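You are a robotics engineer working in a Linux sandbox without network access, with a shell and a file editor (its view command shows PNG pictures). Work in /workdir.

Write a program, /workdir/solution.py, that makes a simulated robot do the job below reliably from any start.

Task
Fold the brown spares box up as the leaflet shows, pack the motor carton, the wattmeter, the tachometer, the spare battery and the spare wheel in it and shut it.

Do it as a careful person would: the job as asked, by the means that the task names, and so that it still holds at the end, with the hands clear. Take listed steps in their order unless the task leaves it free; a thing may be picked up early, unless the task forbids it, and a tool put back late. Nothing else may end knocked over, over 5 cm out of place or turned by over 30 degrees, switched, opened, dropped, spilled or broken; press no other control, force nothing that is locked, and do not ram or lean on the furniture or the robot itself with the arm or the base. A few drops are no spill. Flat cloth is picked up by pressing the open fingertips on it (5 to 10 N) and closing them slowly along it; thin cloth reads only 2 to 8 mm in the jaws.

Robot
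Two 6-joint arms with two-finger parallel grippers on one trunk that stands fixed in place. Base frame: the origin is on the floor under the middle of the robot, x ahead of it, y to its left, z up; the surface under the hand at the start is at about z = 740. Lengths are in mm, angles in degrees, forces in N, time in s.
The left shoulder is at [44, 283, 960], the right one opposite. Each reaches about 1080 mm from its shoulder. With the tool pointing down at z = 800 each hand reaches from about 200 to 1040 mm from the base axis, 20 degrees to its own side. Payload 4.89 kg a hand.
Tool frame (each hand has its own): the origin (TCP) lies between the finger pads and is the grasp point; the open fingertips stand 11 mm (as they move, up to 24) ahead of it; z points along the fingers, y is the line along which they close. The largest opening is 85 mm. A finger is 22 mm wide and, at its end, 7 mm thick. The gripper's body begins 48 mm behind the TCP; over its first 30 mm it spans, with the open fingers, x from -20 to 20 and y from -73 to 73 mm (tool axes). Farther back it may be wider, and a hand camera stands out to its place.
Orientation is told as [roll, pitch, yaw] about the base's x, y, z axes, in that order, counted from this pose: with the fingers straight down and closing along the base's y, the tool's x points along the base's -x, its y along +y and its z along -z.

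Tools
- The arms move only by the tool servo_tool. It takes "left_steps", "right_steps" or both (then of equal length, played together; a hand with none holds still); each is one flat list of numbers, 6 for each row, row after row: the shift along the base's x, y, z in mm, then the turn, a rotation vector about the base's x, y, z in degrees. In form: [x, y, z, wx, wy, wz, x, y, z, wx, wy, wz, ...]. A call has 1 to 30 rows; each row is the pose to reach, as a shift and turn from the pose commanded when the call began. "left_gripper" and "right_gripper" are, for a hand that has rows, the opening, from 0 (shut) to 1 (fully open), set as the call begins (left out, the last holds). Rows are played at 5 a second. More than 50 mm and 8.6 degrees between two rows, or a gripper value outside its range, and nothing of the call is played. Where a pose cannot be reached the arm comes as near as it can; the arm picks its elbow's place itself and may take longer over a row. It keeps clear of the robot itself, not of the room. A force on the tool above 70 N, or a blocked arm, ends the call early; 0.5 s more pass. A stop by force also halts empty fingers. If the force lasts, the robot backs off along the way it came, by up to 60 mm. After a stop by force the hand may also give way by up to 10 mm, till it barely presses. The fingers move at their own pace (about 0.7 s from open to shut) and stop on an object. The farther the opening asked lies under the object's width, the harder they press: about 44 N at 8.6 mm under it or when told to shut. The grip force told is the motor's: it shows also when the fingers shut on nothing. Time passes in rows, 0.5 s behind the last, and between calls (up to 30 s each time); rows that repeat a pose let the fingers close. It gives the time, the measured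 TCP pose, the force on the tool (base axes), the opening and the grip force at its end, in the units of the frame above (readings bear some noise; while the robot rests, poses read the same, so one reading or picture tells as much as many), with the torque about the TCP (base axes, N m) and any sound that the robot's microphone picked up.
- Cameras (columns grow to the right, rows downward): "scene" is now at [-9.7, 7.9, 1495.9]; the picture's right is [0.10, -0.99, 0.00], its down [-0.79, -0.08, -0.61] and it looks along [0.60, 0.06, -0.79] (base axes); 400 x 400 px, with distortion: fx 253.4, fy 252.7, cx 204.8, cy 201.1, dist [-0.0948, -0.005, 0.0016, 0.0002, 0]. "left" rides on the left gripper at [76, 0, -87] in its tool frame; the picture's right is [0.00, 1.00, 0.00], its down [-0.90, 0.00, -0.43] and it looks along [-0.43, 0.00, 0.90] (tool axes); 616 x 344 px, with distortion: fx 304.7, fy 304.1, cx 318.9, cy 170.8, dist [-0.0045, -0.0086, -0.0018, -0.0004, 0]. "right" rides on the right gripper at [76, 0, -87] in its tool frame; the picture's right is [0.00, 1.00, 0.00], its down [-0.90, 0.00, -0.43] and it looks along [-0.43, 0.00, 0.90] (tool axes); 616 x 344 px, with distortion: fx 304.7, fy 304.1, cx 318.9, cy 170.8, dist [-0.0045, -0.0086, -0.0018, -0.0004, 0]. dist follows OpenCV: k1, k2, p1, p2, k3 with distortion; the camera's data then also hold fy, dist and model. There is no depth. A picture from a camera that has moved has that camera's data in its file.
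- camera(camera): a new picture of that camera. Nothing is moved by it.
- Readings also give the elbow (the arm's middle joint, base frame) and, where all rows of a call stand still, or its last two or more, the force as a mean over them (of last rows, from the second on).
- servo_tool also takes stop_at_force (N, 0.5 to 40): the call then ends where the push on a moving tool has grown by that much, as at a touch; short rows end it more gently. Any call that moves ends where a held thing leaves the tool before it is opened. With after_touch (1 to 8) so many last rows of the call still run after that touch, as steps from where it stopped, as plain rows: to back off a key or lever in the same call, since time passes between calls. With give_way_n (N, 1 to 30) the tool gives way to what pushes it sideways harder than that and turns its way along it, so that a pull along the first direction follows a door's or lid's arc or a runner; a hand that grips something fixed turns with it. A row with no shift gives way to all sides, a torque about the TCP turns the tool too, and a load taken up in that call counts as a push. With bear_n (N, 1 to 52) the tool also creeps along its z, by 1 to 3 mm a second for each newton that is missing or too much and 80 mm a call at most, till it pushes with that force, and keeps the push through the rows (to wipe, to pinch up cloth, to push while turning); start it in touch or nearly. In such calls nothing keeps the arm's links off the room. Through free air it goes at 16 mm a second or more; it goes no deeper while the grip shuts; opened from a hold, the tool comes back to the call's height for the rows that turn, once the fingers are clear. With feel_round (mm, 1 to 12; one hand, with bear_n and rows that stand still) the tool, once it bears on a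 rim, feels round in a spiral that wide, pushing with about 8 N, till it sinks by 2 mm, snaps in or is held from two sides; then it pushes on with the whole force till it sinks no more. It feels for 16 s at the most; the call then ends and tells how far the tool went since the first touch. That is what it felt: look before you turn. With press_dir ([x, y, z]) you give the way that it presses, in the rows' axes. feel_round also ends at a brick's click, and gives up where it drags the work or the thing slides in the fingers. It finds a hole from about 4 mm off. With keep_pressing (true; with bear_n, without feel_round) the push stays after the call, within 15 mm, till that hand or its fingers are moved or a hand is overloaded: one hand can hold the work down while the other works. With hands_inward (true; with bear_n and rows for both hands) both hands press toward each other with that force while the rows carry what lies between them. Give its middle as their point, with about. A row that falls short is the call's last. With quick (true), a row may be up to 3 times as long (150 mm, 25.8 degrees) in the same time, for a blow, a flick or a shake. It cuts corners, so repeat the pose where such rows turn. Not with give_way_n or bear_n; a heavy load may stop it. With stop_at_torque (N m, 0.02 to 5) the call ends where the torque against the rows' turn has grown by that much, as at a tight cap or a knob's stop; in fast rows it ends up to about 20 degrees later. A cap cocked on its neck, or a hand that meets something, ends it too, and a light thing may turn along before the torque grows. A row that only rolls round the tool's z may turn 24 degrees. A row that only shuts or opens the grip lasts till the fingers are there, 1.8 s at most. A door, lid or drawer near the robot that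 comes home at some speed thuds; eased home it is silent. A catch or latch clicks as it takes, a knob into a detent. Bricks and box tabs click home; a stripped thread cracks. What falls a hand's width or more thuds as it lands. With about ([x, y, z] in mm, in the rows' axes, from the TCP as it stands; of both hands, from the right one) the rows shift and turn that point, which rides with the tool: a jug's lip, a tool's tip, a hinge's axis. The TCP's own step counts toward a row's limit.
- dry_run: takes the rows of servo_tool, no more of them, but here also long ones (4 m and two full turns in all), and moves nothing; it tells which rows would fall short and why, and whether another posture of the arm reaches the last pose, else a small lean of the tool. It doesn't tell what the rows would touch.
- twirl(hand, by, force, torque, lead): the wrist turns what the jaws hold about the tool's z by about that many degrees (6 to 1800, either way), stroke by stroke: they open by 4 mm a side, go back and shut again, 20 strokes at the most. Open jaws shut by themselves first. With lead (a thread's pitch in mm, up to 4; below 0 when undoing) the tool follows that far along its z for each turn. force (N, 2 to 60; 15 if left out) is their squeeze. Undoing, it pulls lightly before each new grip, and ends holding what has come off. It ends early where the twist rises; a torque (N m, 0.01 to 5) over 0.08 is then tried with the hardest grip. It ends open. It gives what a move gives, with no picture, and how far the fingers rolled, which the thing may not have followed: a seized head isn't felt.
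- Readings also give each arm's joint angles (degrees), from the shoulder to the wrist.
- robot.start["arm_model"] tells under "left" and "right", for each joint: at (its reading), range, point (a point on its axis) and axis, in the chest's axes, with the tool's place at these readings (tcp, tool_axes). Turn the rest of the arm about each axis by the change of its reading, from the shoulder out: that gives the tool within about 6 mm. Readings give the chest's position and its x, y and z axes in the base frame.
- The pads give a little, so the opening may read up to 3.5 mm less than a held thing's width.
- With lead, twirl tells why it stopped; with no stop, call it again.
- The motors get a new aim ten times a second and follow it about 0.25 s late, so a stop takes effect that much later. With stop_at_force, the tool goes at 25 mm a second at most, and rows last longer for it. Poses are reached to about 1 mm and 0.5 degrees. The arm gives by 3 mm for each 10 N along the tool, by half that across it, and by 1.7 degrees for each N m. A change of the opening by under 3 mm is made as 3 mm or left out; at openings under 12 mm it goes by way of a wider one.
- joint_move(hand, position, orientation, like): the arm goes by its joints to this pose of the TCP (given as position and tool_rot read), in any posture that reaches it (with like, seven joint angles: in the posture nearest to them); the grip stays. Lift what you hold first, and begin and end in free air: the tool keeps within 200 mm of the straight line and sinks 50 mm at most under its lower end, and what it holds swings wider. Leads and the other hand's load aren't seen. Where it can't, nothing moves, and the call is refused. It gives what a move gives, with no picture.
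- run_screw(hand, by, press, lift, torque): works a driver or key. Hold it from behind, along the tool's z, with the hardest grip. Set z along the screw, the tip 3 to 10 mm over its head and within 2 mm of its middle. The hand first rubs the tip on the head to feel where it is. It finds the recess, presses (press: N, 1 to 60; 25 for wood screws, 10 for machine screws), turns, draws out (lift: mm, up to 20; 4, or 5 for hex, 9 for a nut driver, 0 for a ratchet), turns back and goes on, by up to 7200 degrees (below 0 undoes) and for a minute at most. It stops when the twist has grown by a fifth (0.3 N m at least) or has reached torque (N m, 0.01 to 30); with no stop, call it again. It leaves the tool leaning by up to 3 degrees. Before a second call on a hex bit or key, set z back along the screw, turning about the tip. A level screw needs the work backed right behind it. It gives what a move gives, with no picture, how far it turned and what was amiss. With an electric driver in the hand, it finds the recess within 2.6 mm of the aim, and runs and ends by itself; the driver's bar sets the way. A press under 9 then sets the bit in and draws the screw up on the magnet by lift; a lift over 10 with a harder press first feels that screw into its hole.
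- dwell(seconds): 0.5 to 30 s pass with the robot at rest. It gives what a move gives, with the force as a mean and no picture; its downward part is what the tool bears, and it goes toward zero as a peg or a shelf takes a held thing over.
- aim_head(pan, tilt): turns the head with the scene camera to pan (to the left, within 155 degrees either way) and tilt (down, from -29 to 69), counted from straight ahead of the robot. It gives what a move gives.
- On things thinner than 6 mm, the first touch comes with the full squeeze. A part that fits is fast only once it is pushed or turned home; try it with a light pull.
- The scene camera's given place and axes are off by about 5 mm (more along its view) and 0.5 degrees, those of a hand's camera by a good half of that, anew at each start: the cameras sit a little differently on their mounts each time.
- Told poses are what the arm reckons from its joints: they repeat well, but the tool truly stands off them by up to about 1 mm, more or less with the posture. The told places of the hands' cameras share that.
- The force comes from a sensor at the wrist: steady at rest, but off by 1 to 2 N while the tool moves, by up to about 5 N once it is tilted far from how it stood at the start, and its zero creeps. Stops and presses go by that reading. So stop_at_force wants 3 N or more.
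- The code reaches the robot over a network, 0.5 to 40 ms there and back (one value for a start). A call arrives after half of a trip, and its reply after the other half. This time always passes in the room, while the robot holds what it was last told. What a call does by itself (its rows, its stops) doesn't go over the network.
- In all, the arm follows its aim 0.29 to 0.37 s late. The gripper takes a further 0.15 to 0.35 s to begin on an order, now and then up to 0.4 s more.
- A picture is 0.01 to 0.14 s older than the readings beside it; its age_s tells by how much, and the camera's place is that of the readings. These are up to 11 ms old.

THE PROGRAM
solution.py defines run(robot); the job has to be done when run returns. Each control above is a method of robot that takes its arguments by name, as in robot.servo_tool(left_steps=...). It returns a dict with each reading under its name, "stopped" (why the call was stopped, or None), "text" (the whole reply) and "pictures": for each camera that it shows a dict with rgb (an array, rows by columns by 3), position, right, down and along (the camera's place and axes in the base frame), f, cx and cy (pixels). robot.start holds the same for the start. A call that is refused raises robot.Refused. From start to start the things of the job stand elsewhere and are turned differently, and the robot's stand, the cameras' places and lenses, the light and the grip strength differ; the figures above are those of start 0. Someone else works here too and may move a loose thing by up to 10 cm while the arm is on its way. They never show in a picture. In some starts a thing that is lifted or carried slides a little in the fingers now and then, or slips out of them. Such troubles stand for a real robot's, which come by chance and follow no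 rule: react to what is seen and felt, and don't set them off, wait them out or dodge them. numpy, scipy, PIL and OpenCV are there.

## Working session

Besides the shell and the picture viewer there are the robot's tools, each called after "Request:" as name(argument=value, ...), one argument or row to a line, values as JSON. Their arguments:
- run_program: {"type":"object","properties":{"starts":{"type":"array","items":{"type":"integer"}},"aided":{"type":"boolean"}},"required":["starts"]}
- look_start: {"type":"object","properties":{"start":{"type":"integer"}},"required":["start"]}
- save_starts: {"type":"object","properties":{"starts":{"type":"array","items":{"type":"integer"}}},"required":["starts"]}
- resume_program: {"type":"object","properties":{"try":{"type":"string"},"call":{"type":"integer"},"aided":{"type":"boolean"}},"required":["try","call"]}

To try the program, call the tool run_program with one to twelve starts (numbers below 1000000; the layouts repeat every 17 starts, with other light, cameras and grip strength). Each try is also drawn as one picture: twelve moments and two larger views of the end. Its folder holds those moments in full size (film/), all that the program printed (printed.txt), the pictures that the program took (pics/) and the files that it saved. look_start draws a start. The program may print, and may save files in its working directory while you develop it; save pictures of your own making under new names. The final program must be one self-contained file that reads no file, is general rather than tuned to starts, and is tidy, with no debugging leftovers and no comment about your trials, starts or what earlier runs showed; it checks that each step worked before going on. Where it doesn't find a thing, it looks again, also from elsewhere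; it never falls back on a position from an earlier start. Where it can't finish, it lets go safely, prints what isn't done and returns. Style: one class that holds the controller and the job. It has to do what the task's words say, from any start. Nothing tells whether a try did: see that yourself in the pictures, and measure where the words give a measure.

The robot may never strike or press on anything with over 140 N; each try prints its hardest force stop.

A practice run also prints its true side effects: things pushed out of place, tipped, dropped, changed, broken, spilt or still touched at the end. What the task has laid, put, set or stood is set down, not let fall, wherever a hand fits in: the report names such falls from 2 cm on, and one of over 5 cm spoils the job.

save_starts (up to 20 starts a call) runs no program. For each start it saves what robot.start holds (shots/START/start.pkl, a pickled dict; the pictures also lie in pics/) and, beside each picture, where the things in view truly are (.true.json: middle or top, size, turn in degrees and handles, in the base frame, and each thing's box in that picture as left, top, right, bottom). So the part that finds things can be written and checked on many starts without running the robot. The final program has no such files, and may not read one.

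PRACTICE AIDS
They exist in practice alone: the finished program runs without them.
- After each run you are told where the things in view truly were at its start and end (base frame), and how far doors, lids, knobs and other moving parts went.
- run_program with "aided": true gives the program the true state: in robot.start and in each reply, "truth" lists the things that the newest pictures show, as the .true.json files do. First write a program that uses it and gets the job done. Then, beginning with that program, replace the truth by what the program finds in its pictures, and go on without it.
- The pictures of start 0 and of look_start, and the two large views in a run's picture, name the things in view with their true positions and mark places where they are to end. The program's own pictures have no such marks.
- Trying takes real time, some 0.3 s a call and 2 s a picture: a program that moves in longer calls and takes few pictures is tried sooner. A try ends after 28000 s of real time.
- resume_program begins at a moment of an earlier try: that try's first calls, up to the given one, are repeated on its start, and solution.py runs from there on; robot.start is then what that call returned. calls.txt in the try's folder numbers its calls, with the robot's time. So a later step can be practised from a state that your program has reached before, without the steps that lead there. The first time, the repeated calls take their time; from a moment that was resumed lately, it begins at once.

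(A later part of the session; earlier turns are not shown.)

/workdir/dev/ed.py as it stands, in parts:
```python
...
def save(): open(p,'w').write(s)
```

View /tmp/b2027.png

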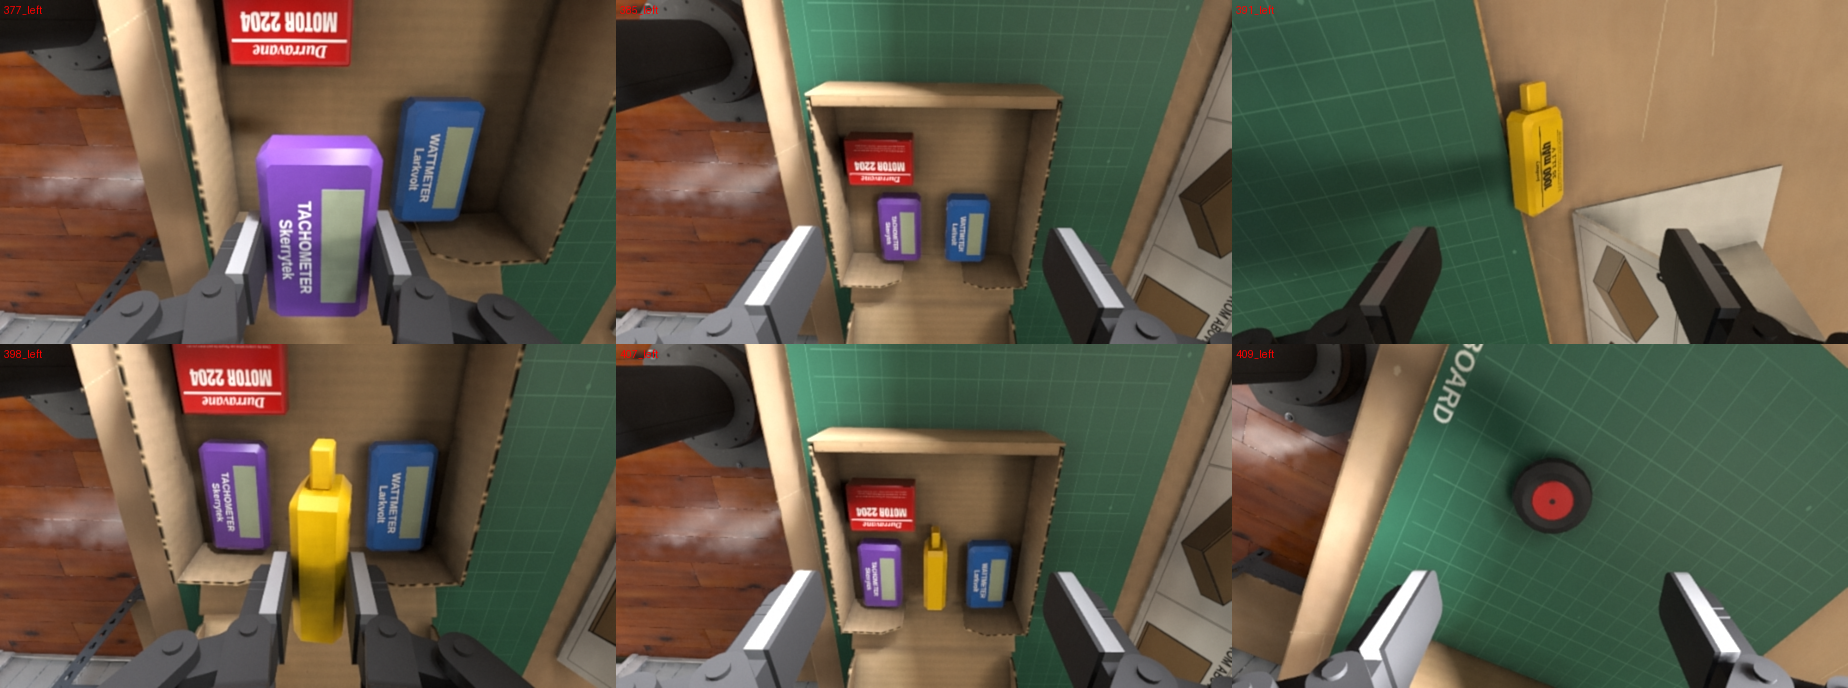

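```bash
cd /workdir && for d in runs/066_* runs/067_* runs/068_*; do echo "== ${d##*start}: $(tr '\n' '|' < $d/printed.txt)"; done; python3 - <<'E'
import glob
from PIL import Image, ImageDraw
ds=sorted(glob.glob('runs/066_*')+glob.glob('runs/067_*')+glob.glob('runs/068_*'))
W,H=320,280
im=Image.new('RGB',(W*6,H*3),'white')
for i,d in enumerate(ds):
    ps=sorted(glob.glob(d+'/pics/*_left.png'))
    a=Image.open(ps[-1]).convert('RGB').crop((160,50,480,330))
    im.paste(a,((i%6)*W,(i//6)*H))
    ImageDraw.Draw(im).text(((i%6)*W+4,(i//6)*H+4),d[-4:]+' '+ps[-1].split('/')[-1],fill='yellow')
im.save('/tmp/all17.png')
E
```

```text
== 2015: The box is folded, packed and shut.|
== 2016: The box is folded, packed and shut.|
== 2017: Trying to fold and lock the front wall: the inner wall did not roll in.|Trying to pack the tachometer: a finger came down on the tachometer.|The box is folded, packed and shut.|
== 2018: The box is folded, packed and shut.|
== 2019: The box is folded, packed and shut.|
== 2020: Trying to pack the tachometer: the tachometer was not gripped squarely.|The box is folded, packed and shut.|
== 2021: Trying to pack the tachometer: the tachometer slipped from the fingers.|The box is folded, packed and shut.|
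== 2022: Trying to pack the spare wheel: the spare wheel was not gripped squarely.|The box is folded, packed and shut.|
== 2023: The box is folded, packed and shut.|
== 2024: Trying to pack the tachometer: the tachometer was not gripped squarely.|The box is folded, packed and shut.|
== 2025: Trying to pack the tachometer: the tachometer was not gripped squarely.|The box is folded, packed and shut.|
== 2026: The box is folded, packed and shut.|
== 2027: The box is folded, packed and shut.|
== 2028: The box is folded, packed and shut.|
== 2029: The box is folded, packed and shut.|
== 2030: Trying to fold and lock the front wall: the inner wall did not roll in.|The box is folded, packed and shut.|
== 2031: Trying to pack the wattmeter: a finger came down on the wattmeter.|The box is folded, packed and shut.|
```

View /tmp/all17.png

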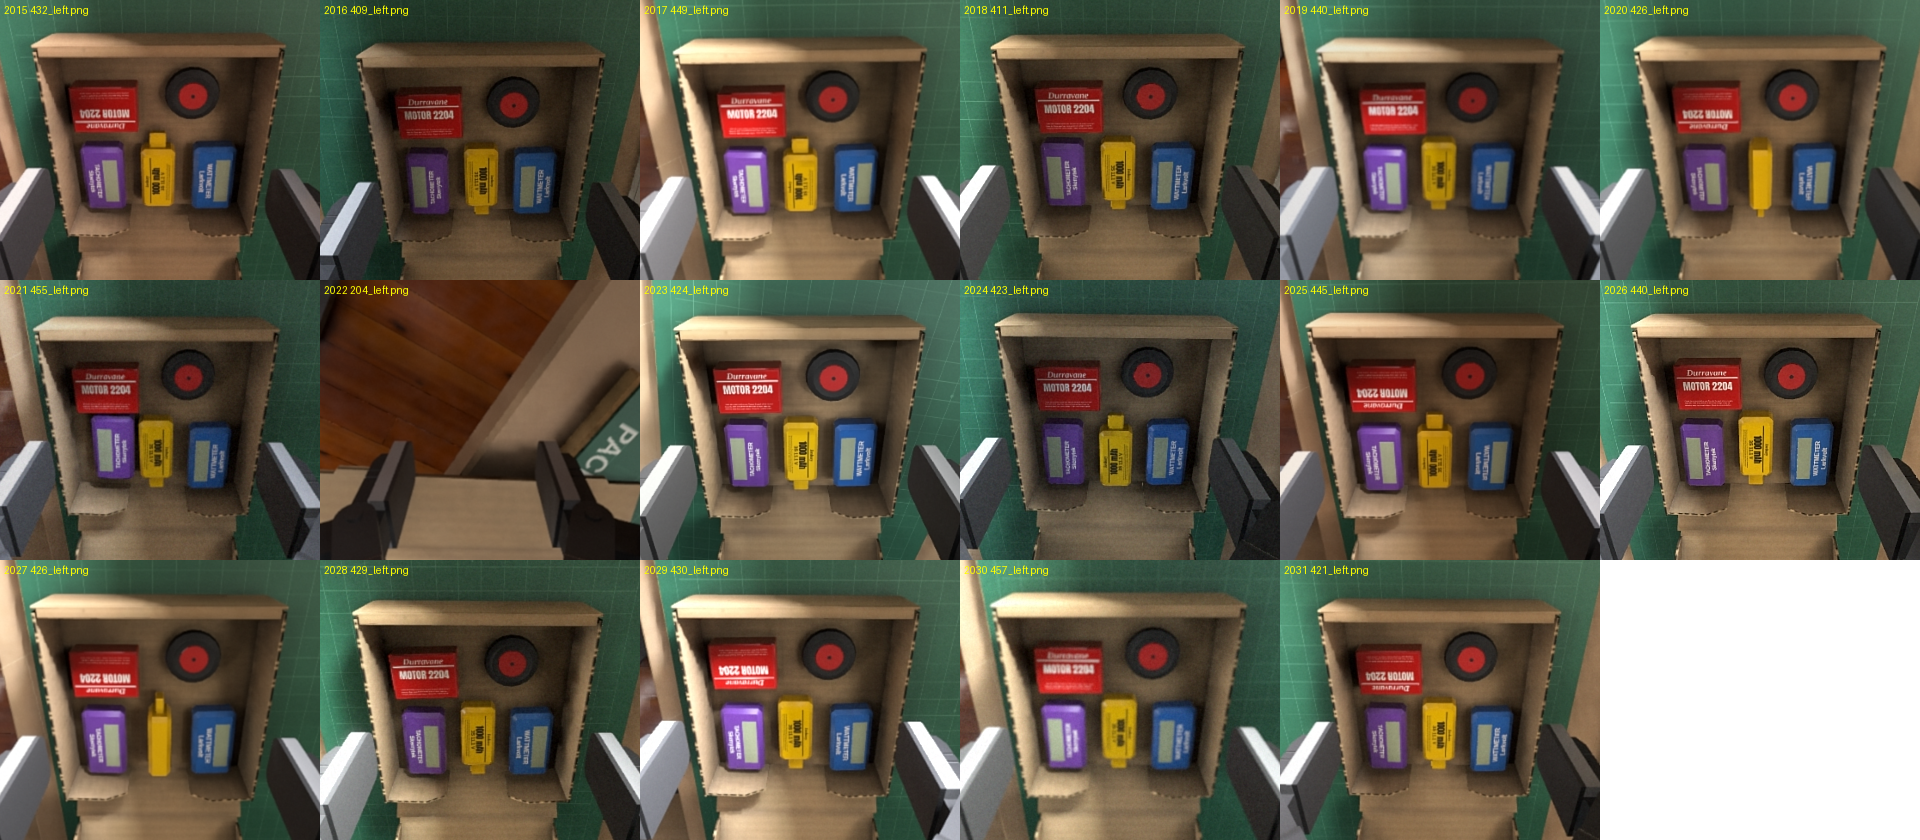

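```bash
cd /workdir && python3 - <<'E'
import glob
from PIL import Image, ImageDraw
ps=sorted(glob.glob('runs/067_start2022/pics/*.png'))[-3:]
im=Image.new('RGB',(616*3,344),'white')
for i,p in enumerate(ps):
    im.paste(Image.open(p).convert('RGB'),(i*616,0)); ImageDraw.Draw(im).text((i*616+4,4),p.split('/')[-1],fill='yellow')
im.save('/tmp/s2022.png')
E
```

```text
(no output)
```

View /tmp/s2022.png

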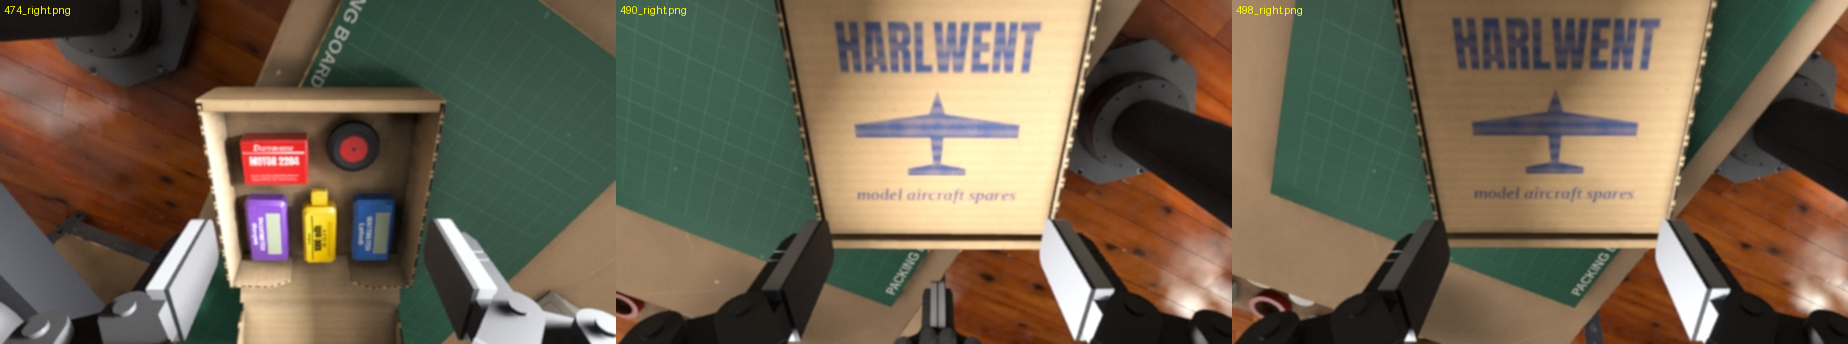

